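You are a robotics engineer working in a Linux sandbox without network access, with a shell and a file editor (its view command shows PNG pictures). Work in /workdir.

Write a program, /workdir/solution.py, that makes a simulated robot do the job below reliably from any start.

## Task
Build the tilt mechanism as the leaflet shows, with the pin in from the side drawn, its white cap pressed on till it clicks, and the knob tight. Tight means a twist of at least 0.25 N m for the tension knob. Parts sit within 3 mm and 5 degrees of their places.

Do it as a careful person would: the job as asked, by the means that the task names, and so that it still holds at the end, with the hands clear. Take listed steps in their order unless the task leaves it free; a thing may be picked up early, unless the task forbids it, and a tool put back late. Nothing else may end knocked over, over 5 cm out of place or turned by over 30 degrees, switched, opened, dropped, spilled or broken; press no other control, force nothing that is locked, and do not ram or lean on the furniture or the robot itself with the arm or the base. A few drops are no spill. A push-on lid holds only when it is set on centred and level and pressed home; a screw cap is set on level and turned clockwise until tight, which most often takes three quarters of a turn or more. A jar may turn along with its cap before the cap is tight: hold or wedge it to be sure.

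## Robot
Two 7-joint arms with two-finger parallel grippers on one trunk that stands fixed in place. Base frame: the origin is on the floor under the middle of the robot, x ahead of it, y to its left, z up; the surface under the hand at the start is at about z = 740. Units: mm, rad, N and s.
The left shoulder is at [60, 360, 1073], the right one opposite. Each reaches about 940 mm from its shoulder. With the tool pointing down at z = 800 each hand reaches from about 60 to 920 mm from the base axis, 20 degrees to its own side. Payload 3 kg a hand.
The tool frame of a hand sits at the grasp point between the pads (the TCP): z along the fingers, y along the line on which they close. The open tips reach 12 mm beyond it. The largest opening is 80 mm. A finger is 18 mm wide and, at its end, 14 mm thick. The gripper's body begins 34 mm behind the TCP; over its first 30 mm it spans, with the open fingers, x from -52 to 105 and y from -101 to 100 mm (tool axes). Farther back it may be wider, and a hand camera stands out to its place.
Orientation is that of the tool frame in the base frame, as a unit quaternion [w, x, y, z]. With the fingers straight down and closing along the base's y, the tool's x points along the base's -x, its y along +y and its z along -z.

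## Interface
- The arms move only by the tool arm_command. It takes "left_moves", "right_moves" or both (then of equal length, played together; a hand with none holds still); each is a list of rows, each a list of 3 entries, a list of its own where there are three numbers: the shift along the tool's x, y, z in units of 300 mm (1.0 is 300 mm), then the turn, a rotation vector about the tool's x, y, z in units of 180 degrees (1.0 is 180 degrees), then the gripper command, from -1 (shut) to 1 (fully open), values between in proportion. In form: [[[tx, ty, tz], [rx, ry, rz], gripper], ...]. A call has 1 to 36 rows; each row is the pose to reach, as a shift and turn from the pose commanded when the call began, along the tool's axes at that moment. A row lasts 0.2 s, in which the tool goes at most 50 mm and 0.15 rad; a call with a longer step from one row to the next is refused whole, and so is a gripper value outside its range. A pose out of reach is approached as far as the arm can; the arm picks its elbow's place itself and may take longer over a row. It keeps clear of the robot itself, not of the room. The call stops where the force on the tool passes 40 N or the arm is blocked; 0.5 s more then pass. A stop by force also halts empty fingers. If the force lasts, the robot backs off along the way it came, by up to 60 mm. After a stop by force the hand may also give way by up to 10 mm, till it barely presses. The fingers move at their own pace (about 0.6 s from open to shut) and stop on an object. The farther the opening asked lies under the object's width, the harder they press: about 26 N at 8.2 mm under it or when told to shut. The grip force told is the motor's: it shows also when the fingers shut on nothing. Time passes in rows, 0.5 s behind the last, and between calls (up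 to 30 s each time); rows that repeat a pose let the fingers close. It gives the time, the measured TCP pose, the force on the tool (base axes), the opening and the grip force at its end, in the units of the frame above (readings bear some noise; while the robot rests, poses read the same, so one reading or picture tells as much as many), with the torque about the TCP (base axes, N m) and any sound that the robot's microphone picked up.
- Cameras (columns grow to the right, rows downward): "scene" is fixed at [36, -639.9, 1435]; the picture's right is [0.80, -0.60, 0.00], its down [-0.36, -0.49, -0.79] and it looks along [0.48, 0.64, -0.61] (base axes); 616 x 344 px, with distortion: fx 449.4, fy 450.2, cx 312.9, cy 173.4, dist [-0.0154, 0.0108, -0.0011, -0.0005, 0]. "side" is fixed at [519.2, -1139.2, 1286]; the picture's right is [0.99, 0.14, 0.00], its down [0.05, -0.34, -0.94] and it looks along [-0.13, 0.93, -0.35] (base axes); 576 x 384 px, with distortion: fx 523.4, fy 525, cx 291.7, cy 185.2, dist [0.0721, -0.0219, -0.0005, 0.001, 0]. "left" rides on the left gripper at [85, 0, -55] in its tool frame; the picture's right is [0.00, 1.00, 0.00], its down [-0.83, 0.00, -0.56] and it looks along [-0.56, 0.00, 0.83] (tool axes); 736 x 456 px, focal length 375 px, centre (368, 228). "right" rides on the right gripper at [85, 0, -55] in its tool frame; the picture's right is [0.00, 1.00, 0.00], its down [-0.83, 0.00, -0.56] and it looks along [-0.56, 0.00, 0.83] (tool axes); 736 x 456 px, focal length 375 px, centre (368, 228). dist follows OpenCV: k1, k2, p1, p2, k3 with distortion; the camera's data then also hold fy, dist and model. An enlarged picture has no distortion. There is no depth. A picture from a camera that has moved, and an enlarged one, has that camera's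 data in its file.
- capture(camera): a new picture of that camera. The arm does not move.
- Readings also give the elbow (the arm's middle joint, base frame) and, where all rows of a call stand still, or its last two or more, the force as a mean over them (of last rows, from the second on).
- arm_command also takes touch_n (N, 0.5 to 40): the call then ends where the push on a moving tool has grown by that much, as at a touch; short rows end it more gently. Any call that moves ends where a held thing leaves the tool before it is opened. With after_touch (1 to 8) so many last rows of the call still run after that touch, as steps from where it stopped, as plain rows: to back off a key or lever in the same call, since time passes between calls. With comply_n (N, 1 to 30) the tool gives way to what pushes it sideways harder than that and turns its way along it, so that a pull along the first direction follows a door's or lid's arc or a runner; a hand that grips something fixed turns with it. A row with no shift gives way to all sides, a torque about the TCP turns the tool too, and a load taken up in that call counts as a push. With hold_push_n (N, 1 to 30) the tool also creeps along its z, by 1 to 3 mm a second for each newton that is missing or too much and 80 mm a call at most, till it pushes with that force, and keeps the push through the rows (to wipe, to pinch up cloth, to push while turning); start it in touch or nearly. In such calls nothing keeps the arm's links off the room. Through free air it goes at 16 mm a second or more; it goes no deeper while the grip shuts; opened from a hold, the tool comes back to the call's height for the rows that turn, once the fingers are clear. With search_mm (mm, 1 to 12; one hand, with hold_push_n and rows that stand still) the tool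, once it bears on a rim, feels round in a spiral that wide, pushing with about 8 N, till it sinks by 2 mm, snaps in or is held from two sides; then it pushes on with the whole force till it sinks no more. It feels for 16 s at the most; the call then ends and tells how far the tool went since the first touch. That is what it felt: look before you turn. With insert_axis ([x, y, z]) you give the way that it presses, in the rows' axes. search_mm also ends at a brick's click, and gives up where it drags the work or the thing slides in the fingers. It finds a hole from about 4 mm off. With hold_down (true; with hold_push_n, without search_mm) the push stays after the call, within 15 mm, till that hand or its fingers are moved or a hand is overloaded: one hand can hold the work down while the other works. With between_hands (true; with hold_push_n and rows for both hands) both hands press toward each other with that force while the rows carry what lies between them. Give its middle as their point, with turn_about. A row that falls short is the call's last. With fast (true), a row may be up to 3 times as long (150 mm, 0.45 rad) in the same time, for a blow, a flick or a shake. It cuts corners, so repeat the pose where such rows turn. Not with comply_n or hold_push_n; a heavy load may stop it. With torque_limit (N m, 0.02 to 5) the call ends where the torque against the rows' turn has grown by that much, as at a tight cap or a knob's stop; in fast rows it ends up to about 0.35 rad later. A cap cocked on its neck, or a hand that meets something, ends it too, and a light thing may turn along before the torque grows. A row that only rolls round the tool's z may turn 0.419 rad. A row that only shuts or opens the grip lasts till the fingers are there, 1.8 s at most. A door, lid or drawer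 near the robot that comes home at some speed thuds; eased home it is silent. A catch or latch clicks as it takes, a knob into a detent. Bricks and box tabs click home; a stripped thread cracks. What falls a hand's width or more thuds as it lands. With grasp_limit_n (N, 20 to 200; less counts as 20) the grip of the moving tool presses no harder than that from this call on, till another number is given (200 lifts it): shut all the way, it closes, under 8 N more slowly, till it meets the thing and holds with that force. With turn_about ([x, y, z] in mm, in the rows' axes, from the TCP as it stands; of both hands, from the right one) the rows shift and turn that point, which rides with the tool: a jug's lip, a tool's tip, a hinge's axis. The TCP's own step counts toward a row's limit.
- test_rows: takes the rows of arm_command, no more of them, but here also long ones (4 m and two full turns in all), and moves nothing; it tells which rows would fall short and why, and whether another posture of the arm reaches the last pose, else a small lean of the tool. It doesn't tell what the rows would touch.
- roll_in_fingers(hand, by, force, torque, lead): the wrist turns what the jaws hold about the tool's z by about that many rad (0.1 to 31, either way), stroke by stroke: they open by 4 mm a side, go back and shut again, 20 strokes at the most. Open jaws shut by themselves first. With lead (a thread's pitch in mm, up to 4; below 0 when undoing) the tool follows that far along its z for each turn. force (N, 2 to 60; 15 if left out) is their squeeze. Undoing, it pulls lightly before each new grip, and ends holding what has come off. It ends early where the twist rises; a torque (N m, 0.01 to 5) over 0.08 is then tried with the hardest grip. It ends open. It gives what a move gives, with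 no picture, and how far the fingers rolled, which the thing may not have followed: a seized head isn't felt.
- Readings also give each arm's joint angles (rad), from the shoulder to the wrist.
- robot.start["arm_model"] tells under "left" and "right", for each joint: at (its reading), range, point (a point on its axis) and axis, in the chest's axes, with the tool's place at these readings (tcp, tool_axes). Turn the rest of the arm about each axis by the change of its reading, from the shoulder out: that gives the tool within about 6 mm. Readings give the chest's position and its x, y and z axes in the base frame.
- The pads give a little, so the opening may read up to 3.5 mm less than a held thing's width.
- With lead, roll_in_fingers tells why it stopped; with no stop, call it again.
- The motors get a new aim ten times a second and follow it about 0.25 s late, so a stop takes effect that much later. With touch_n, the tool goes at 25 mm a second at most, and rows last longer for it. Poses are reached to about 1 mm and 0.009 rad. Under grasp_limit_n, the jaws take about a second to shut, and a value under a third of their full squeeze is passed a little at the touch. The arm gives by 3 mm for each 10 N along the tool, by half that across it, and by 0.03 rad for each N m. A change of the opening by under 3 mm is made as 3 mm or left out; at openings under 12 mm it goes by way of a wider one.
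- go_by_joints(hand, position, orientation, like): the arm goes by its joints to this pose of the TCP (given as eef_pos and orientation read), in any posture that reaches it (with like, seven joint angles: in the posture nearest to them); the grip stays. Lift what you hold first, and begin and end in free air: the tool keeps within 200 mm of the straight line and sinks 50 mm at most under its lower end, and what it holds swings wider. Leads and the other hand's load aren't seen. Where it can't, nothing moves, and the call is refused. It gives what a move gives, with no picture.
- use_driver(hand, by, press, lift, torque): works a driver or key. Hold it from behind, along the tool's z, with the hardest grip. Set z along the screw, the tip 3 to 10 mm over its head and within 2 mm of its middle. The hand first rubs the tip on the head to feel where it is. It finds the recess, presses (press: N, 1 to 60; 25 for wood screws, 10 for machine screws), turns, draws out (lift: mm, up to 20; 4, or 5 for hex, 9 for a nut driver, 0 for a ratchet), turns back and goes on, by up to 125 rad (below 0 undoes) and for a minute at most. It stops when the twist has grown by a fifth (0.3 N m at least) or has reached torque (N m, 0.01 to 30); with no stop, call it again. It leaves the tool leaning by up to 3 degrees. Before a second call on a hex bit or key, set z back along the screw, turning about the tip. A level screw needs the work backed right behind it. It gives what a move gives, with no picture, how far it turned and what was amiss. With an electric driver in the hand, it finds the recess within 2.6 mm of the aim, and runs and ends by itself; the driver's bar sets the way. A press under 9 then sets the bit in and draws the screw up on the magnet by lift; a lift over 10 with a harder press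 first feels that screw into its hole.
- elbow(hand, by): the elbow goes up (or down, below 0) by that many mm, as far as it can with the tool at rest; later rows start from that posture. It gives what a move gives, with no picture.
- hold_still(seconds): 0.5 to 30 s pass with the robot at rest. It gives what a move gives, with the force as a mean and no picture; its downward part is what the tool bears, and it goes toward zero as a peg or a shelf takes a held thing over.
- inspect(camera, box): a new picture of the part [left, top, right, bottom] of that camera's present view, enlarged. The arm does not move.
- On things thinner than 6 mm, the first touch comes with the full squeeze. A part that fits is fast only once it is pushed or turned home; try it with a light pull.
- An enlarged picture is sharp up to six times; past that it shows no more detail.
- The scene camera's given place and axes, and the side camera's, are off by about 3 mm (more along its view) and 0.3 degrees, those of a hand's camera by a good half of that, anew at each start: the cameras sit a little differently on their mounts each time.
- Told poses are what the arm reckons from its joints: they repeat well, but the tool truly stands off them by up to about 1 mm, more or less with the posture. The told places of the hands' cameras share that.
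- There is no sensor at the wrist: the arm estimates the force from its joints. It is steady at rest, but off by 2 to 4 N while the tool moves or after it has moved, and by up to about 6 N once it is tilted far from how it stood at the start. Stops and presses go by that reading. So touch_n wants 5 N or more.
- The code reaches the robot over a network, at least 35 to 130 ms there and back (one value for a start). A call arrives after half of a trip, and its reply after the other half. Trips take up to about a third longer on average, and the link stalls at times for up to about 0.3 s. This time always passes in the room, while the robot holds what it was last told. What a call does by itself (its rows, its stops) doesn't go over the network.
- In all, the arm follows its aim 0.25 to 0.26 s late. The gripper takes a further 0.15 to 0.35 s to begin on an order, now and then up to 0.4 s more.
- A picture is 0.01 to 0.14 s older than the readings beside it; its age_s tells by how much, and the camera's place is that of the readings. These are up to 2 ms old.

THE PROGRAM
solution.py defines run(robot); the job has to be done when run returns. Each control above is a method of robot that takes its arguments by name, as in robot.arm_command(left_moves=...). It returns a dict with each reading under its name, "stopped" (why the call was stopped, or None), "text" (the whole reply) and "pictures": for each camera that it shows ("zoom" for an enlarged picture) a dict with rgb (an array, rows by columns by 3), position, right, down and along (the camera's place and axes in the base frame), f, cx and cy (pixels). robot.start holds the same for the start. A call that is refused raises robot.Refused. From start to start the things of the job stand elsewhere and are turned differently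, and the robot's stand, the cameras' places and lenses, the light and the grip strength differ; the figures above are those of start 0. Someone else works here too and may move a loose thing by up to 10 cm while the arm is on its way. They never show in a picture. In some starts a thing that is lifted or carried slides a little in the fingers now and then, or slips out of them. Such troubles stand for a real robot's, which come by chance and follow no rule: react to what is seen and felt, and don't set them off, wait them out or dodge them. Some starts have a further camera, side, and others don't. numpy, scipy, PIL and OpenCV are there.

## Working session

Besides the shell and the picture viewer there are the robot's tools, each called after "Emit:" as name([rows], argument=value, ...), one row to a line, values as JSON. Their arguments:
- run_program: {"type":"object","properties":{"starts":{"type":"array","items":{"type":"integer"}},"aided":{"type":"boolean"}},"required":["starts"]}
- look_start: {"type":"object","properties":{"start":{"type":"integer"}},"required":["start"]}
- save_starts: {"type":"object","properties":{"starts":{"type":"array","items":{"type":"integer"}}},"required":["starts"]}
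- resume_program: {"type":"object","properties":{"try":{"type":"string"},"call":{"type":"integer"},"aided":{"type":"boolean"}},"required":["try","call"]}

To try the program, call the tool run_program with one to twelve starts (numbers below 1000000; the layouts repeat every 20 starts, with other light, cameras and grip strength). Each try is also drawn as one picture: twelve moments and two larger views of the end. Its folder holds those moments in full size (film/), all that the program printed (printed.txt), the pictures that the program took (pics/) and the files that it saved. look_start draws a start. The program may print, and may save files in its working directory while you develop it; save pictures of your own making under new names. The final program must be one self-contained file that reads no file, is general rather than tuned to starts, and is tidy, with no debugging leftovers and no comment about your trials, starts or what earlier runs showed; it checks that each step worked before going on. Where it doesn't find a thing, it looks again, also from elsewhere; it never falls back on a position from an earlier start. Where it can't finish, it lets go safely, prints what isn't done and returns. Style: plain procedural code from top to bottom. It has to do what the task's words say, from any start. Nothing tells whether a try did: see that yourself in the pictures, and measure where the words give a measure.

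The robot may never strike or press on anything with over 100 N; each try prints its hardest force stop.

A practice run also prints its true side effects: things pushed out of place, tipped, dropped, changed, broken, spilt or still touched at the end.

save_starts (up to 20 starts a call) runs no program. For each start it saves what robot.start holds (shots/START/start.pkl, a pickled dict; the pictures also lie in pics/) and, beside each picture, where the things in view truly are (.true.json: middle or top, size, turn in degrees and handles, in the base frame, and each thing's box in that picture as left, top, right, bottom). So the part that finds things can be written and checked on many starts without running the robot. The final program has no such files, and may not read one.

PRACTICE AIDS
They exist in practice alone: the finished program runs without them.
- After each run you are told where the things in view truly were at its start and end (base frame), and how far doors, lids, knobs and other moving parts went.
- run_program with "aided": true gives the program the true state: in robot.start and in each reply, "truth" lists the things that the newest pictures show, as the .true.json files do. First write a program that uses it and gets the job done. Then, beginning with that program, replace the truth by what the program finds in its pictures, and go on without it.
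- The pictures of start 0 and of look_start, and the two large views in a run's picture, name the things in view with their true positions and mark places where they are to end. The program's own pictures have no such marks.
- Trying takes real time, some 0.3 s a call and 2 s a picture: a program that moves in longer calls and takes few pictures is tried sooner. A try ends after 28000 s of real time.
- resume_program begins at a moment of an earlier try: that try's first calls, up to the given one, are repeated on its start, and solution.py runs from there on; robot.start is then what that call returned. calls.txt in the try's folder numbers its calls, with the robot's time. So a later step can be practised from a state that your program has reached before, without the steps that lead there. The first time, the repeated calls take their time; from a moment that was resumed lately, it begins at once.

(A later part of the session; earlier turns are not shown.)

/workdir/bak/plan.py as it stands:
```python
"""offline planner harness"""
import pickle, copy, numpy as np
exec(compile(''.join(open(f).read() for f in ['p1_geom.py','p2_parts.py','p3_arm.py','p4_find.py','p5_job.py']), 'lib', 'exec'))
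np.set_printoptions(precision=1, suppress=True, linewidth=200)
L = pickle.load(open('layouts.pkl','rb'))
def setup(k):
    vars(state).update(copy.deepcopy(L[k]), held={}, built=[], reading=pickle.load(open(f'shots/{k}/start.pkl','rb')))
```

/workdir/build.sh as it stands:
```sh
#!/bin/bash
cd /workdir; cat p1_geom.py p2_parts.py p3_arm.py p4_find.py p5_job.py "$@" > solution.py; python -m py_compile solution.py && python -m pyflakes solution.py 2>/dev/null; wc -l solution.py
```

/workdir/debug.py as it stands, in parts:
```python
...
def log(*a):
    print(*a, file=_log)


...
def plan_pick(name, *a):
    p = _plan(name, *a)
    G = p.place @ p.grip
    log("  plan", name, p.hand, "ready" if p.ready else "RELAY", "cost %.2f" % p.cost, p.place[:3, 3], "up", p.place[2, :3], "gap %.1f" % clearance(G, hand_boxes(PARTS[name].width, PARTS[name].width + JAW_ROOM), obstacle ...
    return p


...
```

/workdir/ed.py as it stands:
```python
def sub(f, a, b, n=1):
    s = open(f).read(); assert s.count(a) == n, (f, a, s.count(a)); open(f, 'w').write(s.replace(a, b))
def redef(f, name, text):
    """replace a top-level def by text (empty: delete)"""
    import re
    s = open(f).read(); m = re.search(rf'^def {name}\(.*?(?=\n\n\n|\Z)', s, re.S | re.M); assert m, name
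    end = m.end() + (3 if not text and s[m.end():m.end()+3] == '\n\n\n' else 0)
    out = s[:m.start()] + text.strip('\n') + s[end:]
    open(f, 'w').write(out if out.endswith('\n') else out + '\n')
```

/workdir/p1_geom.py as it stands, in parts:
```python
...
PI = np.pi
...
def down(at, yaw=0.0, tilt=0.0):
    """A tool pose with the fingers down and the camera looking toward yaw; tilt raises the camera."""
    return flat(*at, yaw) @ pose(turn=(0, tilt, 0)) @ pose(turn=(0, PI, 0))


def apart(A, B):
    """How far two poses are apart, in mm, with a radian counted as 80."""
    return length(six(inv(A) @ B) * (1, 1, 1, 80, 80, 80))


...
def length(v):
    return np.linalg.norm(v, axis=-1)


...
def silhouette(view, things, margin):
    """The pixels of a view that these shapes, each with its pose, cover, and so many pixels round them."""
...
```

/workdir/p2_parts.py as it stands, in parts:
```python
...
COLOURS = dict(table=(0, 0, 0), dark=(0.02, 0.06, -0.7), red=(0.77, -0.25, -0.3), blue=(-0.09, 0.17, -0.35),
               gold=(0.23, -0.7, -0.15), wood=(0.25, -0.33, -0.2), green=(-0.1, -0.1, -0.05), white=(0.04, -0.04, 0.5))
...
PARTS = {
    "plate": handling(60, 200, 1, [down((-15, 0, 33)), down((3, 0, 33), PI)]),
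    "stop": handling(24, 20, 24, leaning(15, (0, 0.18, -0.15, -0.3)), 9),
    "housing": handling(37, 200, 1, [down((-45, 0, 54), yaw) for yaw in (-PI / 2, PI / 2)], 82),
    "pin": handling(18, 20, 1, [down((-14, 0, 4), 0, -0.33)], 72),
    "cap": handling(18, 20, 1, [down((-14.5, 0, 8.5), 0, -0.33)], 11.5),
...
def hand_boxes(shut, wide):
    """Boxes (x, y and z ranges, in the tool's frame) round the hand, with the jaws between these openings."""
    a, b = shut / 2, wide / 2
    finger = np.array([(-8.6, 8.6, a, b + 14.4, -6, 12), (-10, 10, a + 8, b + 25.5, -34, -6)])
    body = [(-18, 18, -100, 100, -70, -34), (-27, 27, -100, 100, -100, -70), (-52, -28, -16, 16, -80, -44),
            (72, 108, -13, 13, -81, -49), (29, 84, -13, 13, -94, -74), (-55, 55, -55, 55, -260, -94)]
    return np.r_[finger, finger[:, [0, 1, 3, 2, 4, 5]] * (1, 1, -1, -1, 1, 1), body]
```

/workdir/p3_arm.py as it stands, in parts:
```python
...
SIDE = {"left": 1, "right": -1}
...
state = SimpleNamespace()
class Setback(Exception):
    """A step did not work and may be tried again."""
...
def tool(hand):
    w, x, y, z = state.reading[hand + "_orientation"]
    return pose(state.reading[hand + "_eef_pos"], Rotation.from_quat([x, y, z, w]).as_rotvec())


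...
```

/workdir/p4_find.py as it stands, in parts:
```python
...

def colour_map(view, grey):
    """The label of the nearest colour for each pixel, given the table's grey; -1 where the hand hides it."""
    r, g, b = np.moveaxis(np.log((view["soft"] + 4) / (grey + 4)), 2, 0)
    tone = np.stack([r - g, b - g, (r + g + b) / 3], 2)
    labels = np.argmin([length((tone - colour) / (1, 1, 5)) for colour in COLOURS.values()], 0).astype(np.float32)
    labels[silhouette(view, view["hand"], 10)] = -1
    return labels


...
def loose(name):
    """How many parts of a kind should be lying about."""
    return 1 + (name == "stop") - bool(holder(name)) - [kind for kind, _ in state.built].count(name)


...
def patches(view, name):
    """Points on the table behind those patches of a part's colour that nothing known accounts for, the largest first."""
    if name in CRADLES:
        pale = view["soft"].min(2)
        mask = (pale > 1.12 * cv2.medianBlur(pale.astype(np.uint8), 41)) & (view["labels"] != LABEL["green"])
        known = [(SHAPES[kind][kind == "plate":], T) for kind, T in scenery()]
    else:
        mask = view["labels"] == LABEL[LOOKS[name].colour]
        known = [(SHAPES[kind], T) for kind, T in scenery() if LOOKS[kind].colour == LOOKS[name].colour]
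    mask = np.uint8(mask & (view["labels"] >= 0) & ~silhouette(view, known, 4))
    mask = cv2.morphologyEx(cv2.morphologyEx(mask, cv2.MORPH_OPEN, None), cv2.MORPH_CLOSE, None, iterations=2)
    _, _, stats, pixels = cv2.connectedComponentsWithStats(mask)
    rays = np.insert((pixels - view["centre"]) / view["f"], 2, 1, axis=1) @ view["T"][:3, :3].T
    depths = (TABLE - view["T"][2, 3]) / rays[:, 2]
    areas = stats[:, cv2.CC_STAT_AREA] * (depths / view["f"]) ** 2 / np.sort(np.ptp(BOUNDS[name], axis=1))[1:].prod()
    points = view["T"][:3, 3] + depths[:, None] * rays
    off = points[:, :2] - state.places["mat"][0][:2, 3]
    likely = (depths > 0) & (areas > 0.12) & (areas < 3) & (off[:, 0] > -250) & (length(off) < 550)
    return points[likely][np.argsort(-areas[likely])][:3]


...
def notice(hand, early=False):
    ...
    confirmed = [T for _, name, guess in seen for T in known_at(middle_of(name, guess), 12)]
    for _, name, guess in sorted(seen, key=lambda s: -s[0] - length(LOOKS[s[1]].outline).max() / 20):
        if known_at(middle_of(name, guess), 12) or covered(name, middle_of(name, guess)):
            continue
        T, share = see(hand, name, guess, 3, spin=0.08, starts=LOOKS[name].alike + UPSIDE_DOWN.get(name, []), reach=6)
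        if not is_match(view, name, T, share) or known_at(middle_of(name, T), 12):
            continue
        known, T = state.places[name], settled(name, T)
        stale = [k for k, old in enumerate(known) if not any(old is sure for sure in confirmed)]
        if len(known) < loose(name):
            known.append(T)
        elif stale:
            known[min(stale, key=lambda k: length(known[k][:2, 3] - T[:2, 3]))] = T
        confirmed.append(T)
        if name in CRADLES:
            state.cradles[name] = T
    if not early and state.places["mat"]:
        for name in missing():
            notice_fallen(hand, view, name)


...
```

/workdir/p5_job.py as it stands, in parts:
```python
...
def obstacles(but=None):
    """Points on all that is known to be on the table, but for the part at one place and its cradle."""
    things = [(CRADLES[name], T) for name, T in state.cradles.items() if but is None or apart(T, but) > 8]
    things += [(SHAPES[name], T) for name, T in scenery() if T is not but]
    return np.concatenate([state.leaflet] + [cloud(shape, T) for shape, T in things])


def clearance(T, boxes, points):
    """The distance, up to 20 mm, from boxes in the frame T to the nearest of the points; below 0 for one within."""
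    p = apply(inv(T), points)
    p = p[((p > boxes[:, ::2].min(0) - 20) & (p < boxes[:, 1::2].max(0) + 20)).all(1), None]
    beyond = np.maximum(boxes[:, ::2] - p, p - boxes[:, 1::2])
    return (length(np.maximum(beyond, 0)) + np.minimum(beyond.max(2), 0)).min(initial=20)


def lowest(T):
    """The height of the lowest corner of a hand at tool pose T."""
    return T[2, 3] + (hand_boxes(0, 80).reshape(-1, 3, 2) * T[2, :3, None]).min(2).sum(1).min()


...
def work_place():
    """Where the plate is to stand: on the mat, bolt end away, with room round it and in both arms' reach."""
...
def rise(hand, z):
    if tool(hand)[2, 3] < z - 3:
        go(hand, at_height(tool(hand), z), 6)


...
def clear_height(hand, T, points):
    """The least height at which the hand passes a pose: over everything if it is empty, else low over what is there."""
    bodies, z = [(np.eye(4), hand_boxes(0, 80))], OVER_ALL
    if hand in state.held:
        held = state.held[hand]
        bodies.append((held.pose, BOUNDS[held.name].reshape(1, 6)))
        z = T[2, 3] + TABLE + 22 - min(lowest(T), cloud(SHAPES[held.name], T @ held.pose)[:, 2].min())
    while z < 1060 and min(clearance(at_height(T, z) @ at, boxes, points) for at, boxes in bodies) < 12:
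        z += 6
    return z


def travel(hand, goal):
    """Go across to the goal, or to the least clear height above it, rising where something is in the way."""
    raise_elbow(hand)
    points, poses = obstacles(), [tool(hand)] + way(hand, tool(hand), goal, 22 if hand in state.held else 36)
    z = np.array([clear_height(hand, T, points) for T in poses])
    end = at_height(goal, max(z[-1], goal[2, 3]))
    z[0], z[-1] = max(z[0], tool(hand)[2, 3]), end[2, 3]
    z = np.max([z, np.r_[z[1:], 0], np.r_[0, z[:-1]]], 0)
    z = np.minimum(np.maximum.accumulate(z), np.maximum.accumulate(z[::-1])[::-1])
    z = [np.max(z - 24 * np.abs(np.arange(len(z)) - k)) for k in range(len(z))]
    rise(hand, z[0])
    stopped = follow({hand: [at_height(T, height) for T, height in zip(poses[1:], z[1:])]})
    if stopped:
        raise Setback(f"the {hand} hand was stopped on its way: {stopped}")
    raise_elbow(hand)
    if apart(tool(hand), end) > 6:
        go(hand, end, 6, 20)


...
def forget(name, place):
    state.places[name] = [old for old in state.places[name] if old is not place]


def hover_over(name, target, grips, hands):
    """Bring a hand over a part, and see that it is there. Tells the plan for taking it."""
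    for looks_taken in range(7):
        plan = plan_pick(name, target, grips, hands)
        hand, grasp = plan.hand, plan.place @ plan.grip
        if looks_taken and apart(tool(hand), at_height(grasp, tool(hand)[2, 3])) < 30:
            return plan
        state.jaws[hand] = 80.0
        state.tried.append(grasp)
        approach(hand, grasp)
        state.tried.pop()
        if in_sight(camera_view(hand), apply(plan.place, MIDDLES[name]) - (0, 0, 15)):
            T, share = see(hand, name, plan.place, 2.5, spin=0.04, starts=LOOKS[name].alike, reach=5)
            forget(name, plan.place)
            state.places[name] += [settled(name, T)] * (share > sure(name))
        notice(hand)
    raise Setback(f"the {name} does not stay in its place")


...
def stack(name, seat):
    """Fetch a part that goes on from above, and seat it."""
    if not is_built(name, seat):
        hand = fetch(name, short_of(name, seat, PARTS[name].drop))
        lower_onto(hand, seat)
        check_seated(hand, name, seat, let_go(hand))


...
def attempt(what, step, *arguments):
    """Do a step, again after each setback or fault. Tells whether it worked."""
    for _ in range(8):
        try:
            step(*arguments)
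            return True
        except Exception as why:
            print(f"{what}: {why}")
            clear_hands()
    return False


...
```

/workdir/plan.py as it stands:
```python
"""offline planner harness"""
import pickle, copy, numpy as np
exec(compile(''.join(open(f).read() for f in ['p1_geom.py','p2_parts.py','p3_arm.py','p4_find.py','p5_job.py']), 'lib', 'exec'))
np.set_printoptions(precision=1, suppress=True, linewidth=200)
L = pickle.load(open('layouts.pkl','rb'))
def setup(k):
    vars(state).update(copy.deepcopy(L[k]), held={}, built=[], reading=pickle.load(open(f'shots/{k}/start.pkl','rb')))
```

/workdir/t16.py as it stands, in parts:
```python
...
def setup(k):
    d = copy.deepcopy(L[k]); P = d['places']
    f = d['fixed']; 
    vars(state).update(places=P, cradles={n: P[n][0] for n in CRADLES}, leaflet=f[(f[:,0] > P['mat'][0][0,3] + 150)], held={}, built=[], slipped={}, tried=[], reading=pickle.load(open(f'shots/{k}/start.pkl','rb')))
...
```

```bash
cd /workdir && python - <<'E'
from ed import *
redef('p4_find.py', 'colour_map', '''
def rays_through(view, pixels):
    return np.insert((pixels - view["centre"]) / view["f"], 2, 1, axis=-1) @ view["T"][:3, :3].T


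def colour_map(view, grey):
    """The label of the nearest colour for each pixel, given the table's grey.
    It is -1 where the hand hides the table, or where that is seen at too flat an angle."""
    r, g, b = np.moveaxis(np.log((view["soft"] + 4) / (grey + 4)), 2, 0)
    tone = np.stack([r - g, b - g, (r + g + b) / 3], 2)
    labels = np.argmin([length((tone - colour) / (1, 1, 5)) for colour in COLOURS.values()], 0).astype(np.float32)
    rays = rays_through(view, np.indices(view["size"]).T)
    labels[silhouette(view, view["hand"], 10) | (rays[..., 2] > -0.33 * length(rays))] = -1
    return labels
''')
sub('p4_find.py', '''    rays = np.insert((pixels - view["centre"]) / view["f"], 2, 1, axis=1) @ view["T"][:3, :3].T
''', '''    rays = rays_through(view, pixels)
''')
sub('p4_find.py', '''        stale = [k for k, old in enumerate(known) if not any(old is sure for sure in confirmed)]
        if len(known) < loose(name):
            known.append(T)
        elif stale:
            known[min(stale, key=lambda k: length(known[k][:2, 3] - T[:2, 3]))] = T
        confirmed.append(T)
''', '''        stale = [k for k, old in enumerate(known) if not any(old is place for place in confirmed)]
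        if len(known) < loose(name):
            known.append(T)
        elif stale:
            known[min(stale, key=lambda k: length(known[k][:2, 3] - T[:2, 3]))] = T
        else:
            continue
        confirmed.append(T)
''')
sub('p2_parts.py', '''[down((-15, 0, 33)), down((3, 0, 33), PI)]''', '''[down((0, 0, 33), 0, -0.3), down((3, 0, 33), PI), down((-15, 0, 33))]''')
sub('p5_job.py', '''        z += 6
    return z
''', '''        z += 6
    return z + state.headroom
''')
sub('p5_job.py', '''    if stopped:
        raise Setback(f"the {hand} hand was stopped on its way: {stopped}")''', '''    if stopped:
        state.headroom = min(state.headroom + 30, 60)
        raise Setback(f"the {hand} hand was stopped on its way: {stopped}")''')
sub('p5_job.py', '''    """Do a step, again after each setback or fault. Tells whether it worked."""
''', '''    """Do a step, again after each setback or fault. Tells whether it worked."""
    state.headroom = 0
''')
sub('p5_job.py', '''    forget(name, plan.place)
    return hand
''', '''    forget(name, plan.place)
    if apart(T, target) > 90:
        rise(hand, tool(hand)[2, 3] + 20)
    return hand
''')
E
./build.sh debug.py; cat t18.py; cat off.py | head -40
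```

```text
1650 solution.py
exec(open("t16.py").read().split("if __name__")[0])
# planned costs of the normal job
for k in range(20):
    setup(k); out = []; W = work_place()
    for name, seat in [('plate', None), ('stop', SEATS['stops'][0]), ('stop', SEATS['stops'][1])] + [(n, SEATS[n]) for n in ('housing', 'pin', 'cap', 'cup', 'spring', 'cover', 'knob')]:
        target = W if seat is None else W @ seat @ pose((0,0,PARTS[name].drop))
        hands = {'pin': ['left'], 'cap': ['right']}.get(name, SIDE); grips = PARTS[name].grips[:1 if name == 'knob' else 9]
        try: p = plan_pick(name, target, grips, hands); out.append(f"{name[:3]} {p.hand[0]}{'' if p.ready else '*'}{p.cost:.1f}"); forget(name, p.place)
        except Setback: out.append(f'{name} NONE'); state.places[name] = []
        if seat is None: state.places['plate'] = [W]
        else: state.built.append((name, seat))
    print(k, ' '.join(out))
"""offline helpers: load the built library and the survey data"""
import pickle, glob, numpy as np, cv2
src = ''.join(open(f).read() for f in ['p1_geom.py','p2_parts.py','p3_arm.py'] + (['p4_find.py'] if glob.glob('p4_find.py') else []))
exec(compile(src, 'lib', 'exec'))
FULL = dict(plate="seat plate", stop="rubber stop", housing="rocker housing", pin="pivot pin", cap="pin cap", cup="spring cup", spring="tilt spring", cover="spring cover", knob="tension knob")
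def tpose(name, t):
    x, y, z = t["centre"]; a = np.radians(t["yaw"] + 90)
    if name == "pin": return flat(x, y + 29, z, -PI / 2)
    if name == "cap": return flat(x, y + 8.5, z, PI / 2)
    return flat(x, y, t["foot_top_z"][0], a) @ flat(-6 * (name == "housing"), 0, 0)
def data():
    for f in sorted(glob.glob('runs/018_*/views.pkl') + glob.glob('runs/019_*/views.pkl') + glob.glob('runs/020_*/views.pkl')):
        rec = pickle.load(open(f, 'rb')); views = []; truth = {}
        for r in rec:
            v = make_view(r['picture'], r['tool'][:3, :3] @ r['shift']); v['hand'] = [(fingers(r['opening']), r['tool'])]; v['truth'] = r['truth']; v['side'] = r['hand']
            views.append(v)
            for t in r['truth']: truth[(t['name'], tuple(np.round(np.array(t['centre'])/3)))] = t
        yield f.split('/')[1], views, list(truth.values())
np.set_printoptions(precision=2, suppress=True, linewidth=200)
```

```bash
cd /workdir && head -30 t16.py && cat > t21.py <<'E'
exec(open("t16.py").read().split("if __name__")[0])
for k in range(20):
    setup(k); state.headroom = 0; W = work_place()
    p = plan_pick('plate', W, PARTS['plate'].grips, SIDE)
    print(k, p.hand, p.ready, '%.1f' % p.cost, p.grip[:3, 3], 'gap %.0f' % clearance(p.place @ p.grip, hand_boxes(60, 74), obstacles(but=p.place)), 'bolt gap %.1f' % clearance(p.grip, hand_boxes(60, 74), np.array([(46 + 8 * s, 0, z) for z in range(40, 97) for s in (0, 1)], float)), 'low %.0f' % lowest(p.place @ p.grip))
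E
python t21.py
```

```text
exec(open("plan.py").read())
import time
np.set_printoptions(precision=2)
def setup(k):
    d = copy.deepcopy(L[k]); P = d['places']
    f = d['fixed']; 
    vars(state).update(places=P, cradles={n: P[n][0] for n in CRADLES}, leaflet=f[(f[:,0] > P['mat'][0][0,3] + 150)], held={}, built=[], slipped={}, tried=[], reading=pickle.load(open(f'shots/{k}/start.pkl','rb')))
if __name__ == '__main__':
  rng = np.random.default_rng(0)
  for k in range(20):
    out = []
    for name, pitch in (('spring', PI/2), ('cover', PI/2), ('cup', PI), ('cap', PI/2), ('cap', 0), ('pin', .07), ('knob', .7)):
        setup(k); W = work_place(); state.places['plate'] = [W]; state.places['stop'] = []; state.places['housing'] = []
        state.built = [('stop', s) for s in SEATS['stops']] + [('housing', SEATS['housing'])]
        P = state.places[name][0]; state.places[name] = []
        near = cKDTree(obstacles()[:, :2])
        while True:
            at = P[:2,3] + rng.normal(size=2) * 50
            T = settled(name, resting(name, flat(*at, 0, rng.uniform(0, 2*PI)) @ pose(turn=(0, pitch, 0)) @ pose(-MIDDLES[name])))
            if near.query(cloud(SHAPES[name], T)[:, :2])[0].min() > 5: break
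        state.places[name] = [T]; target = W @ SEATS[name] @ pose((0,0,PARTS[name].drop)); hands = {'pin': ['left'], 'cap': ['right']}.get(name, SIDE); grips = PARTS[name].grips
        t0 = time.time()
        try: p = plan_pick(name, target, grips, hands)
        except Setback as e: out.append(f'{name} NONE'); continue
        G = p.place @ p.grip; s = f"{name} {p.hand[0]} c{p.cost:.1f}"
        if not p.ready:
            taken = inv(G) @ T; state.places[name] = []
            lean = np.eye(4) if p.last_tilt is None else pose(turn=six(down((0, 0, 0), 0, p.last_tilt) @ taken)[3:])
            pts = obstacles()
            Q = next((Q for most in (2,5) for Q in free_places(name, lean) if easiest(p.hand, name, [off_ground(Q @ inv(taken))], pts)[0] < most and plan_grasp(name, [resting(name, level(Q))], target, grips, hands).cost < DETOUR), None)
0 left True 1.5 [ 0.  0. 33.] gap 20 bolt gap 9.3 low 762
1 right True 1.5 [ 0.  0. 33.] gap 20 bolt gap 9.3 low 762
2 left True 2.0 [ 0.  0. 33.] gap 20 bolt gap 9.3 low 762
3 right True 1.5 [ 0.  0. 33.] gap 20 bolt gap 9.3 low 762
4 left True 1.8 [ 0.  0. 33.] gap 20 bolt gap 9.3 low 762
5 left True 2.4 [ 0.  0. 33.] gap 20 bolt gap 9.3 low 762
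6 left True 1.4 [ 0.  0. 33.] gap 20 bolt gap 9.3 low 762
7 left True 2.3 [ 3.  0. 33.] gap 20 bolt gap 11.0 low 764
8 right True 1.5 [ 0.  0. 33.] gap 20 bolt gap 9.3 low 762
9 right True 1.8 [ 0.  0. 33.] gap 20 bolt gap 9.3 low 762
10 left True 1.5 [ 0.  0. 33.] gap 20 bolt gap 9.3 low 762
11 left True 1.1 [ 0.  0. 33.] gap 20 bolt gap 9.3 low 762
12 right True 2.1 [ 0.  0. 33.] gap 20 bolt gap 9.3 low 762
13 left True 1.5 [ 0.  0. 33.] gap 20 bolt gap 9.3 low 762
14 left True 1.3 [ 0.  0. 33.] gap 20 bolt gap 9.3 low 762
15 right True 1.4 [ 0.  0. 33.] gap 20 bolt gap 9.3 low 759
16 left True 1.9 [ 0.  0. 33.] gap 20 bolt gap 9.3 low 762
17 left True 1.5 [ 0.  0. 33.] gap 11 bolt gap 9.3 low 762
18 left True 2.0 [ 0.  0. 33.] gap 20 bolt gap 9.3 low 762
19 left True 1.2 [ 0.  0. 33.] gap 20 bolt gap 9.3 low 762
```

Emit:
run_program(starts=[314,340,341,342,343,345,346,348,352,355,357,359])

```text
start 314: the program ran to its end; ended at 559 s after 359 calls; force stops 0; side effects: none; picture: runs/033_start314/film.png
truly, at the start (base frame, mm): seat plate middle [617.0, 80.0, 791.0], turned 178.0 degrees; rubber stop middle [685.0, 421.0, 745.0], turned -162.0 degrees; rubber stop middle [439.0, 247.0, 745.0], turned 146.0 degrees; rocker housing middle [708.0, 265.0, 770.0], turned -106.0 degrees; pivot pin middle [595.0, 352.0, 770.0], turned 0.0 degrees; spring cup middle [570.0, -182.0, 745.0], turned 170.0 degrees; tilt spring middle [458.0, -298.0, 760.0], turned 46.0 degrees; spring cover middle [758.0, -148.0, 753.0], turned 22.0 degrees; pin cap middle [507.0, -140.0, 769.0], turned 180.0 degrees; tension knob middle [582.0, -296.0, 754.0], turned -150.0 degrees
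truly, at the end (base frame, mm): seat plate middle [634.0, 42.0, 791.0], turned -90.0 degrees; rubber stop middle [568.0, 42.0, 752.0], turned 168.0 degrees; rubber stop middle [713.0, 43.0, 752.0], turned -154.0 degrees; rocker housing middle [640.0, 43.0, 787.0], turned -90.0 degrees; pivot pin middle [635.0, 44.0, 770.0], turned 1.0 degrees; spring cup middle [684.0, 42.0, 790.0], turned 139.0 degrees; tilt spring middle [684.0, 42.0, 808.0], turned 69.0 degrees; spring cover middle [684.0, 43.0, 817.0], turned 36.0 degrees; pin cap middle [635.0, 3.0, 770.0], turned -179.0 degrees; tension knob middle [684.0, 42.0, 845.0], turned -9.0 degrees
The tilt mechanism is built.

start 340: the program ran to its end; ended at 637 s after 419 calls; force stops 0; side effects: none; picture: runs/033_start340/film.png
truly, at the start (base frame, mm): seat plate middle [492.0, 1.0, 791.0], turned -99.0 degrees; rubber stop middle [307.0, -68.0, 745.0], turned 96.0 degrees; rubber stop middle [265.0, 106.0, 745.0], turned 160.0 degrees; rocker housing middle [405.0, 204.0, 770.0], turned 107.0 degrees; pivot pin middle [444.0, 352.0, 770.0], turned 0.0 degrees; spring cup middle [405.0, -213.0, 745.0], turned 73.0 degrees; tilt spring middle [482.0, -213.0, 760.0], turned 103.0 degrees; spring cover middle [559.0, -184.0, 753.0], turned -147.0 degrees; pin cap middle [357.0, -140.0, 769.0], turned 180.0 degrees; tension knob middle [453.0, -303.0, 754.0], turned 151.0 degrees; leaflet middle [733.0, 52.0, 873.0], turned -90.0 degrees; folding rule middle [845.0, 460.0, 757.0], turned -80.0 degrees
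truly, at the end (base frame, mm): seat plate middle [490.0, 39.0, 791.0], turned -90.0 degrees; rubber stop middle [423.0, 39.0, 752.0], turned 102.0 degrees; rubber stop middle [569.0, 38.0, 752.0], turned -95.0 degrees; rocker housing middle [495.0, 39.0, 787.0], turned -90.0 degrees; pivot pin middle [489.0, 40.0, 770.0], turned 0.0 degrees; spring cup middle [539.0, 38.0, 790.0], turned 104.0 degrees; tilt spring middle [540.0, 38.0, 808.0], turned 124.0 degrees; spring cover middle [539.0, 38.0, 817.0], turned -139.0 degrees; pin cap middle [489.0, -1.0, 770.0], turned 180.0 degrees; tension knob middle [540.0, 38.0, 845.0], turned -83.0 degrees; masking tape middle [825.0, -390.0, 752.0], turned -90.0 degrees; folding rule middle [845.0, 460.0, 757.0], turned -80.0 degrees
the cover: the cover has slipped out of the fingers
The tilt mechanism is built.

start 341: the program ran to its end; ended at 701 s after 452 calls; force stops 0; side effects: none; picture: runs/033_start341/film.png
truly, at the start (base frame, mm): seat plate middle [518.0, 115.0, 791.0], turned 14.0 degrees; rubber stop middle [432.0, 471.0, 745.0], turned -79.0 degrees; rubber stop middle [460.0, 373.0, 745.0], turned -99.0 degrees; rocker housing middle [688.0, 368.0, 770.0], turned 28.0 degrees; pivot pin middle [545.0, 402.0, 770.0], turned 0.0 degrees; spring cup middle [529.0, -71.0, 745.0], turned -143.0 degrees; tilt spring middle [402.0, -84.0, 760.0], turned 25.0 degrees; spring cover middle [540.0, -257.0, 753.0], turned 57.0 degrees; pin cap middle [457.0, -90.0, 769.0], turned 180.0 degrees; tension knob middle [631.0, -118.0, 754.0], turned -170.0 degrees; leaflet middle [870.0, -2.0, 873.0], turned -90.0 degrees
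truly, at the end (base frame, mm): seat plate middle [604.0, 82.0, 791.0], turned -90.0 degrees; rubber stop middle [683.0, 82.0, 752.0], turned -49.0 degrees; rubber stop middle [538.0, 83.0, 752.0], turned -140.0 degrees; rocker housing middle [610.0, 83.0, 787.0], turned -91.0 degrees; pivot pin middle [604.0, 84.0, 770.0], turned -1.0 degrees; spring cup middle [653.0, 83.0, 790.0], turned -114.0 degrees; tilt spring middle [654.0, 83.0, 808.0], turned 82.0 degrees; spring cover middle [654.0, 83.0, 817.0], turned 86.0 degrees; pin cap middle [603.0, 43.0, 770.0], turned 179.0 degrees; tension knob middle [654.0, 82.0, 845.0], turned 157.0 degrees
the second rubber stop: the stop has slipped out of the fingers
the knob: the knob has slipped out of the fingers
The tilt mechanism is built.

start 342: the program ran to its end; ended at 611 s after 386 calls; force stops 0; side effects: none; picture: runs/033_start342/film.png
truly, at the start (base frame, mm): seat plate middle [726.0, 155.0, 791.0], turned 139.0 degrees; rubber stop middle [497.0, 99.0, 745.0], turned -119.0 degrees; rubber stop middle [481.0, 187.0, 745.0], turned 85.0 degrees; rocker housing middle [532.0, 461.0, 770.0], turned 89.0 degrees; pivot pin middle [644.0, 452.0, 770.0], turned 0.0 degrees; spring cup middle [588.0, -168.0, 745.0], turned 51.0 degrees; tilt spring middle [660.0, -127.0, 760.0], turned 156.0 degrees; spring cover middle [772.0, -203.0, 753.0], turned 126.0 degrees; pin cap middle [557.0, -40.0, 769.0], turned 180.0 degrees; tension knob middle [750.0, -59.0, 754.0], turned 34.0 degrees
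truly, at the end (base frame, mm): seat plate middle [630.0, 82.0, 791.0], turned -91.0 degrees; rubber stop middle [564.0, 83.0, 752.0], turned 179.0 degrees; rubber stop middle [709.0, 80.0, 752.0], turned 158.0 degrees; rocker housing middle [636.0, 82.0, 787.0], turned -92.0 degrees; pivot pin middle [630.0, 83.0, 770.0], turned -1.0 degrees; spring cup middle [681.0, 81.0, 790.0], turned 65.0 degrees; tilt spring middle [681.0, 80.0, 808.0], turned 156.0 degrees; spring cover middle [680.0, 81.0, 817.0], turned 139.0 degrees; pin cap middle [629.0, 42.0, 770.0], turned 179.0 degrees; tension knob middle [680.0, 81.0, 845.0], turned 156.0 degrees
The tilt mechanism is built.

start 343: the program ran to its end; ended at 570 s after 364 calls; force stops 0; side effects: none; picture: runs/033_start343/film.png
truly, at the start (base frame, mm): seat plate middle [585.0, 72.0, 791.0], turned -1.0 degrees; rubber stop middle [474.0, 87.0, 745.0], turned -68.0 degrees; rubber stop middle [499.0, 256.0, 745.0], turned 161.0 degrees; rocker housing middle [713.0, 360.0, 770.0], turned -150.0 degrees; pivot pin middle [594.0, 352.0, 770.0], turned 0.0 degrees; spring cup middle [594.0, -132.0, 745.0], turned -74.0 degrees; tilt spring middle [688.0, -101.0, 760.0], turned 147.0 degrees; spring cover middle [718.0, -166.0, 753.0], turned 88.0 degrees; pin cap middle [507.0, -140.0, 769.0], turned 180.0 degrees; tension knob middle [585.0, -239.0, 754.0], turned 11.0 degrees; leaflet middle [932.0, -4.0, 873.0], turned -85.0 degrees
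truly, at the end (base frame, mm): seat plate middle [630.0, 39.0, 791.0], turned -91.0 degrees; rubber stop middle [564.0, 40.0, 752.0], turned -68.0 degrees; rubber stop middle [709.0, 38.0, 752.0], turned -139.0 degrees; rocker housing middle [636.0, 39.0, 787.0], turned -91.0 degrees; pivot pin middle [630.0, 40.0, 770.0], turned -1.0 degrees; spring cup middle [680.0, 37.0, 790.0], turned -60.0 degrees; tilt spring middle [680.0, 37.0, 808.0], turned 154.0 degrees; spring cover middle [681.0, 38.0, 817.0], turned 102.0 degrees; pin cap middle [630.0, -1.0, 770.0], turned 179.0 degrees; tension knob middle [680.0, 38.0, 845.0], turned 157.0 degrees
the first rubber stop: the stop has slipped out of the fingers
The tilt mechanism is built.

start 345: the program ran to its end; ended at 617 s after 394 calls; force stops 0; side effects: none; picture: runs/033_start345/film.png
truly, at the start (base frame, mm): seat plate middle [658.0, 39.0, 791.0], turned 98.0 degrees; rubber stop middle [436.0, 306.0, 745.0], turned 129.0 degrees; rubber stop middle [466.0, 449.0, 745.0], turned 84.0 degrees; rocker housing middle [724.0, 258.0, 770.0], turned -138.0 degrees; pivot pin middle [594.0, 352.0, 770.0], turned 0.0 degrees; spring cup middle [466.0, -83.0, 745.0], turned 25.0 degrees; tilt spring middle [459.0, 20.0, 760.0], turned -5.0 degrees; spring cover middle [762.0, -244.0, 753.0], turned 45.0 degrees; pin cap middle [507.0, -140.0, 769.0], turned 180.0 degrees; tension knob middle [670.0, -152.0, 754.0], turned 172.0 degrees
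truly, at the end (base frame, mm): seat plate middle [630.0, 39.0, 791.0], turned -90.0 degrees; rubber stop middle [709.0, 38.0, 752.0], turned -169.0 degrees; rubber stop middle [565.0, 41.0, 752.0], turned 37.0 degrees; rocker housing middle [636.0, 40.0, 787.0], turned -91.0 degrees; pivot pin middle [630.0, 40.0, 770.0], turned 0.0 degrees; spring cup middle [680.0, 39.0, 790.0], turned 39.0 degrees; tilt spring middle [680.0, 39.0, 808.0], turned 23.0 degrees; spring cover middle [680.0, 39.0, 817.0], turned 59.0 degrees; pin cap middle [630.0, 0.0, 770.0], turned 180.0 degrees; tension knob middle [680.0, 39.0, 845.0], turned -73.0 degrees
the knob: the knob has slipped out of the fingers
the knob: the knob has slipped out of the fingers
The tilt mechanism is built.

start 346: the program ran to its end; ended at 637 s after 423 calls; force stops 0; side effects: none; picture: runs/033_start346/film.png
truly, at the start (base frame, mm): seat plate middle [421.0, -86.0, 791.0], turned -122.0 degrees; rubber stop middle [531.0, 292.0, 745.0], turned -7.0 degrees; rubber stop middle [372.0, 167.0, 745.0], turned -29.0 degrees; rocker housing middle [495.0, 132.0, 770.0], turned -105.0 degrees; pivot pin middle [444.0, 252.0, 770.0], turned 0.0 degrees; spring cup middle [509.0, -306.0, 745.0], turned -158.0 degrees; tilt spring middle [310.0, -278.0, 760.0], turned 174.0 degrees; spring cover middle [602.0, -218.0, 753.0], turned -93.0 degrees; pin cap middle [357.0, -240.0, 769.0], turned 180.0 degrees; tension knob middle [497.0, -385.0, 754.0], turned -140.0 degrees; leaflet middle [782.0, -44.0, 873.0], turned -102.0 degrees
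truly, at the end (base frame, mm): seat plate middle [489.0, -60.0, 791.0], turned -91.0 degrees; rubber stop middle [568.0, -61.0, 752.0], turned 50.0 degrees; rubber stop middle [423.0, -58.0, 752.0], turned 44.0 degrees; rocker housing middle [496.0, -59.0, 787.0], turned -91.0 degrees; pivot pin middle [489.0, -58.0, 770.0], turned -1.0 degrees; spring cup middle [539.0, -61.0, 790.0], turned -144.0 degrees; tilt spring middle [540.0, -60.0, 808.0], turned -157.0 degrees; spring cover middle [538.0, -60.0, 817.0], turned -79.0 degrees; pin cap middle [489.0, -98.0, 770.0], turned 179.0 degrees; tension knob middle [539.0, -60.0, 845.0], turned -32.0 degrees; masking tape middle [825.0, -490.0, 752.0], turned -90.0 degrees; folding rule middle [845.0, 360.0, 757.0], turned -80.0 degrees
the cup: the right hand was stopped on its way: stopped in row 6 (right hand): the held thing left the tool; the commanded pose is now the measured one
the cup has slipped out of the fingers
The tilt mechanism is built.

start 348: the program ran to its end; ended at 568 s after 355 calls; force stops 0; side effects: none; picture: runs/033_start348/film.png
truly, at the start (base frame, mm): seat plate middle [615.0, -64.0, 791.0], turned -91.0 degrees; rubber stop middle [656.0, 132.0, 745.0], turned 69.0 degrees; rubber stop middle [502.0, 380.0, 745.0], turned 138.0 degrees; rocker housing middle [665.0, 266.0, 770.0], turned -9.0 degrees; pivot pin middle [594.0, 302.0, 770.0], turned 0.0 degrees; spring cup middle [448.0, -138.0, 745.0], turned -108.0 degrees; tilt spring middle [590.0, -326.0, 760.0], turned 7.0 degrees; spring cover middle [877.0, -308.0, 753.0], turned -106.0 degrees; pin cap middle [507.0, -190.0, 769.0], turned 180.0 degrees; tension knob middle [645.0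, -205.0, 754.0], turned -85.0 degrees
truly, at the end (base frame, mm): seat plate middle [638.0, -9.0, 791.0], turned -90.0 degrees; rubber stop middle [717.0, -10.0, 752.0], turned 175.0 degrees; rubber stop middle [572.0, -8.0, 752.0], turned 99.0 degrees; rocker housing middle [645.0, -9.0, 787.0], turned -90.0 degrees; pivot pin middle [639.0, -8.0, 770.0], turned 0.0 degrees; spring cup middle [689.0, -10.0, 790.0], turned -124.0 degrees; tilt spring middle [689.0, -10.0, 808.0], turned 32.0 degrees; spring cover middle [689.0, -9.0, 817.0], turned -62.0 degrees; pin cap middle [639.0, -49.0, 770.0], turned 180.0 degrees; tension knob middle [688.0, -10.0, 845.0], turned 43.0 degrees
the first rubber stop: the left hand was stopped on its way: stopped in row 7 (left hand): the held thing left the tool; the commanded pose is now the measured one
the stop has slipped out of the fingers
The tilt mechanism is built.

start 352: the program ran to its end; ended at 562 s after 358 calls; force stops 1, the hardest at 40 N; side effects: none; picture: runs/033_start352/film.png
truly, at the start (base frame, mm): seat plate middle [697.0, 101.0, 791.0], turned 1.0 degrees; rubber stop middle [472.0, 401.0, 745.0], turned 23.0 degrees; rubber stop middle [437.0, 8.0, 745.0], turned 161.0 degrees; rocker housing middle [493.0, 275.0, 770.0], turned -66.0 degrees; pivot pin middle [594.0, 402.0, 770.0], turned 0.0 degrees; spring cup middle [651.0, -347.0, 745.0], turned -85.0 degrees; tilt spring middle [432.0, -101.0, 760.0], turned 161.0 degrees; spring cover middle [746.0, -124.0, 753.0], turned -99.0 degrees; pin cap middle [507.0, -90.0, 769.0], turned 180.0 degrees; tension knob middle [545.0, -178.0, 754.0], turned 4.0 degrees; leaflet middle [963.0, 102.0, 873.0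], turned -85.0 degrees
truly, at the end (base frame, mm): seat plate middle [599.0, 89.0, 791.0], turned -90.0 degrees; rubber stop middle [532.0, 90.0, 752.0], turned -7.0 degrees; rubber stop middle [678.0, 89.0, 752.0], turned -106.0 degrees; rocker housing middle [604.0, 89.0, 787.0], turned -90.0 degrees; pivot pin middle [599.0, 90.0, 770.0], turned 0.0 degrees; spring cup middle [649.0, 90.0, 790.0], turned -55.0 degrees; tilt spring middle [649.0, 89.0, 808.0], turned 149.0 degrees; spring cover middle [649.0, 90.0, 817.0], turned -85.0 degrees; pin cap middle [599.0, 50.0, 770.0], turned 180.0 degrees; tension knob middle [649.0, 89.0, 845.0], turned 111.0 degrees
The tilt mechanism is built.

start 355: the program ran to its end; ended at 348 s after 291 calls; force stops 0; side effects: none; picture: runs/033_start355/film.png
truly, at the start (base frame, mm): seat plate middle [609.0, -99.0, 790.0], turned -88.0 degrees; rubber stop middle [481.0, 330.0, 745.0], turned 54.0 degrees; rubber stop middle [711.0, 337.0, 745.0], turned -24.0 degrees; rocker housing middle [433.0, 207.0, 770.0], turned -24.0 degrees; pivot pin middle [544.0, 352.0, 770.0], turned 0.0 degrees; spring cup middle [428.0, -301.0, 745.0], turned 161.0 degrees; tilt spring middle [396.0, -156.0, 760.0], turned -42.0 degrees; spring cover middle [680.0, -250.0, 753.0], turned 26.0 degrees; pin cap middle [457.0, -140.0, 769.0], turned 180.0 degrees; tension knob middle [506.0, -296.0, 754.0], turned 176.0 degrees; masking tape middle [925.0, -390.0, 752.0], turned -90.0 degrees
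truly, at the end (base frame, mm): seat plate middle [588.0, 41.0, 791.0], turned -90.0 degrees; rubber stop middle [522.0, 41.0, 752.0], turned 101.0 degrees; rubber stop middle [667.0, 41.0, 752.0], turned 50.0 degrees; rocker housing middle [594.0, 42.0, 787.0], turned -89.0 degrees; pivot pin middle [545.0, 328.0, 771.0], turned -128.0 degrees; spring cup middle [428.0, -301.0, 745.0], turned 161.0 degrees; tilt spring middle [396.0, -156.0, 760.0], turned -42.0 degrees; spring cover middle [680.0, -250.0, 753.0], turned 26.0 degrees; pin cap middle [457.0, -140.0, 769.0], turned 180.0 degrees; tension knob middle [506.0, -296.0, 754.0], turned 176.0 degrees
the pin: the pin has slipped out of the fingers
the pin: the left hand was stopped on its way: stopped in row 4 (left hand): the held thing left the tool; the commanded pose is now the measured one
the pin has slipped out of the fingers
the pin: the fingers met something beside the pin
the pin: the fingers met something beside the pin
the pin: the fingers met something beside the pin
the pin: the fingers met something beside the pin
the pin: the fingers met something beside the pin
the pin: the fingers met something beside the pin
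Not done: the pin, the cap, the cup, the spring, the cover, the knob

start 357: the program ran to its end; ended at 610 s after 389 calls; force stops 0; side effects: none; picture: runs/033_start357/film.png
truly, at the start (base frame, mm): seat plate middle [591.0, 142.0, 791.0], turned -178.0 degrees; rubber stop middle [495.0, 381.0, 745.0], turned 14.0 degrees; rubber stop middle [724.0, 396.0, 745.0], turned 51.0 degrees; rocker housing middle [636.0, 291.0, 770.0], turned -91.0 degrees; pivot pin middle [594.0, 402.0, 770.0], turned 0.0 degrees; spring cup middle [606.0, -145.0, 745.0], turned -138.0 degrees; tilt spring middle [759.0, -154.0, 760.0], turned 19.0 degrees; spring cover middle [483.0, -235.0, 753.0], turned 155.0 degrees; pin cap middle [507.0, -90.0, 769.0], turned 180.0 degrees; tension knob middle [451.0, 17.0, 754.0], turned 82.0 degrees
truly, at the end (base frame, mm): seat plate middle [613.0, 72.0, 791.0], turned -90.0 degrees; rubber stop middle [693.0, 71.0, 752.0], turned 45.0 degrees; rubber stop middle [547.0, 72.0, 752.0], turned 22.0 degrees; rocker housing middle [619.0, 73.0, 787.0], turned -90.0 degrees; pivot pin middle [614.0, 73.0, 770.0], turned 0.0 degrees; spring cup middle [664.0, 71.0, 790.0], turned -138.0 degrees; tilt spring middle [664.0, 70.0, 808.0], turned 25.0 degrees; spring cover middle [664.0, 72.0, 817.0], turned 170.0 degrees; pin cap middle [613.0, 32.0, 770.0], turned 180.0 degrees; tension knob middle [663.0, 72.0, 845.0], turned -130.0 degrees
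the housing: the housing is not under the hand
The tilt mechanism is built.

start 359: the program ran to its end; ended at 216 s after 189 calls; force stops 0; side effects: none; picture: runs/033_start359/film.png
truly, at the start (base frame, mm): seat plate middle [655.0, 209.0, 791.0], turned -136.0 degrees; rubber stop middle [746.0, 505.0, 745.0], turned -25.0 degrees; rubber stop middle [704.0, 394.0, 745.0], turned 30.0 degrees; rocker housing middle [473.0, 226.0, 770.0], turned 174.0 degrees; pivot pin middle [594.0, 452.0, 770.0], turned 0.0 degrees; spring cup middle [524.0, -157.0, 745.0], turned 123.0 degrees; tilt spring middle [591.0, -65.0, 760.0], turned -50.0 degrees; spring cover middle [754.0, -216.0, 753.0], turned 17.0 degrees; pin cap middle [507.0, -40.0, 769.0], turned 180.0 degrees; tension knob middle [656.0, -66.0, 754.0], turned 3.0 degrees
truly, at the end (base frame, mm): seat plate middle [609.0, 79.0, 791.0], turned -90.0 degrees; rubber stop middle [543.0, 79.0, 752.0], turned -70.0 degrees; rubber stop middle [688.0, 79.0, 752.0], turned 91.0 degrees; rocker housing middle [615.0, 79.0, 787.0], turned -90.0 degrees; pivot pin middle [595.0, 404.0, 761.0], turned 33.0 degrees; spring cup middle [524.0, -157.0, 745.0], turned 123.0 degrees; tilt spring middle [591.0, -65.0, 760.0], turned -50.0 degrees; spring cover middle [754.0, -216.0, 753.0], turned 17.0 degrees; pin cap middle [507.0, -40.0, 769.0], turned 180.0 degrees; tension knob middle [656.0, -66.0, 754.0], turned 3.0 degrees
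the pin: the pin has slipped out of the fingers
the pin: neither hand can take the pin
the pin: neither hand can take the pin
the pin: neither hand can take the pin
the pin: neither hand can take the pin
the pin: neither hand can take the pin
the pin: neither hand can take the pin
the pin: neither hand can take the pin
Not done: the pin, the cap, the cup, the spring, the cover, the knob
```

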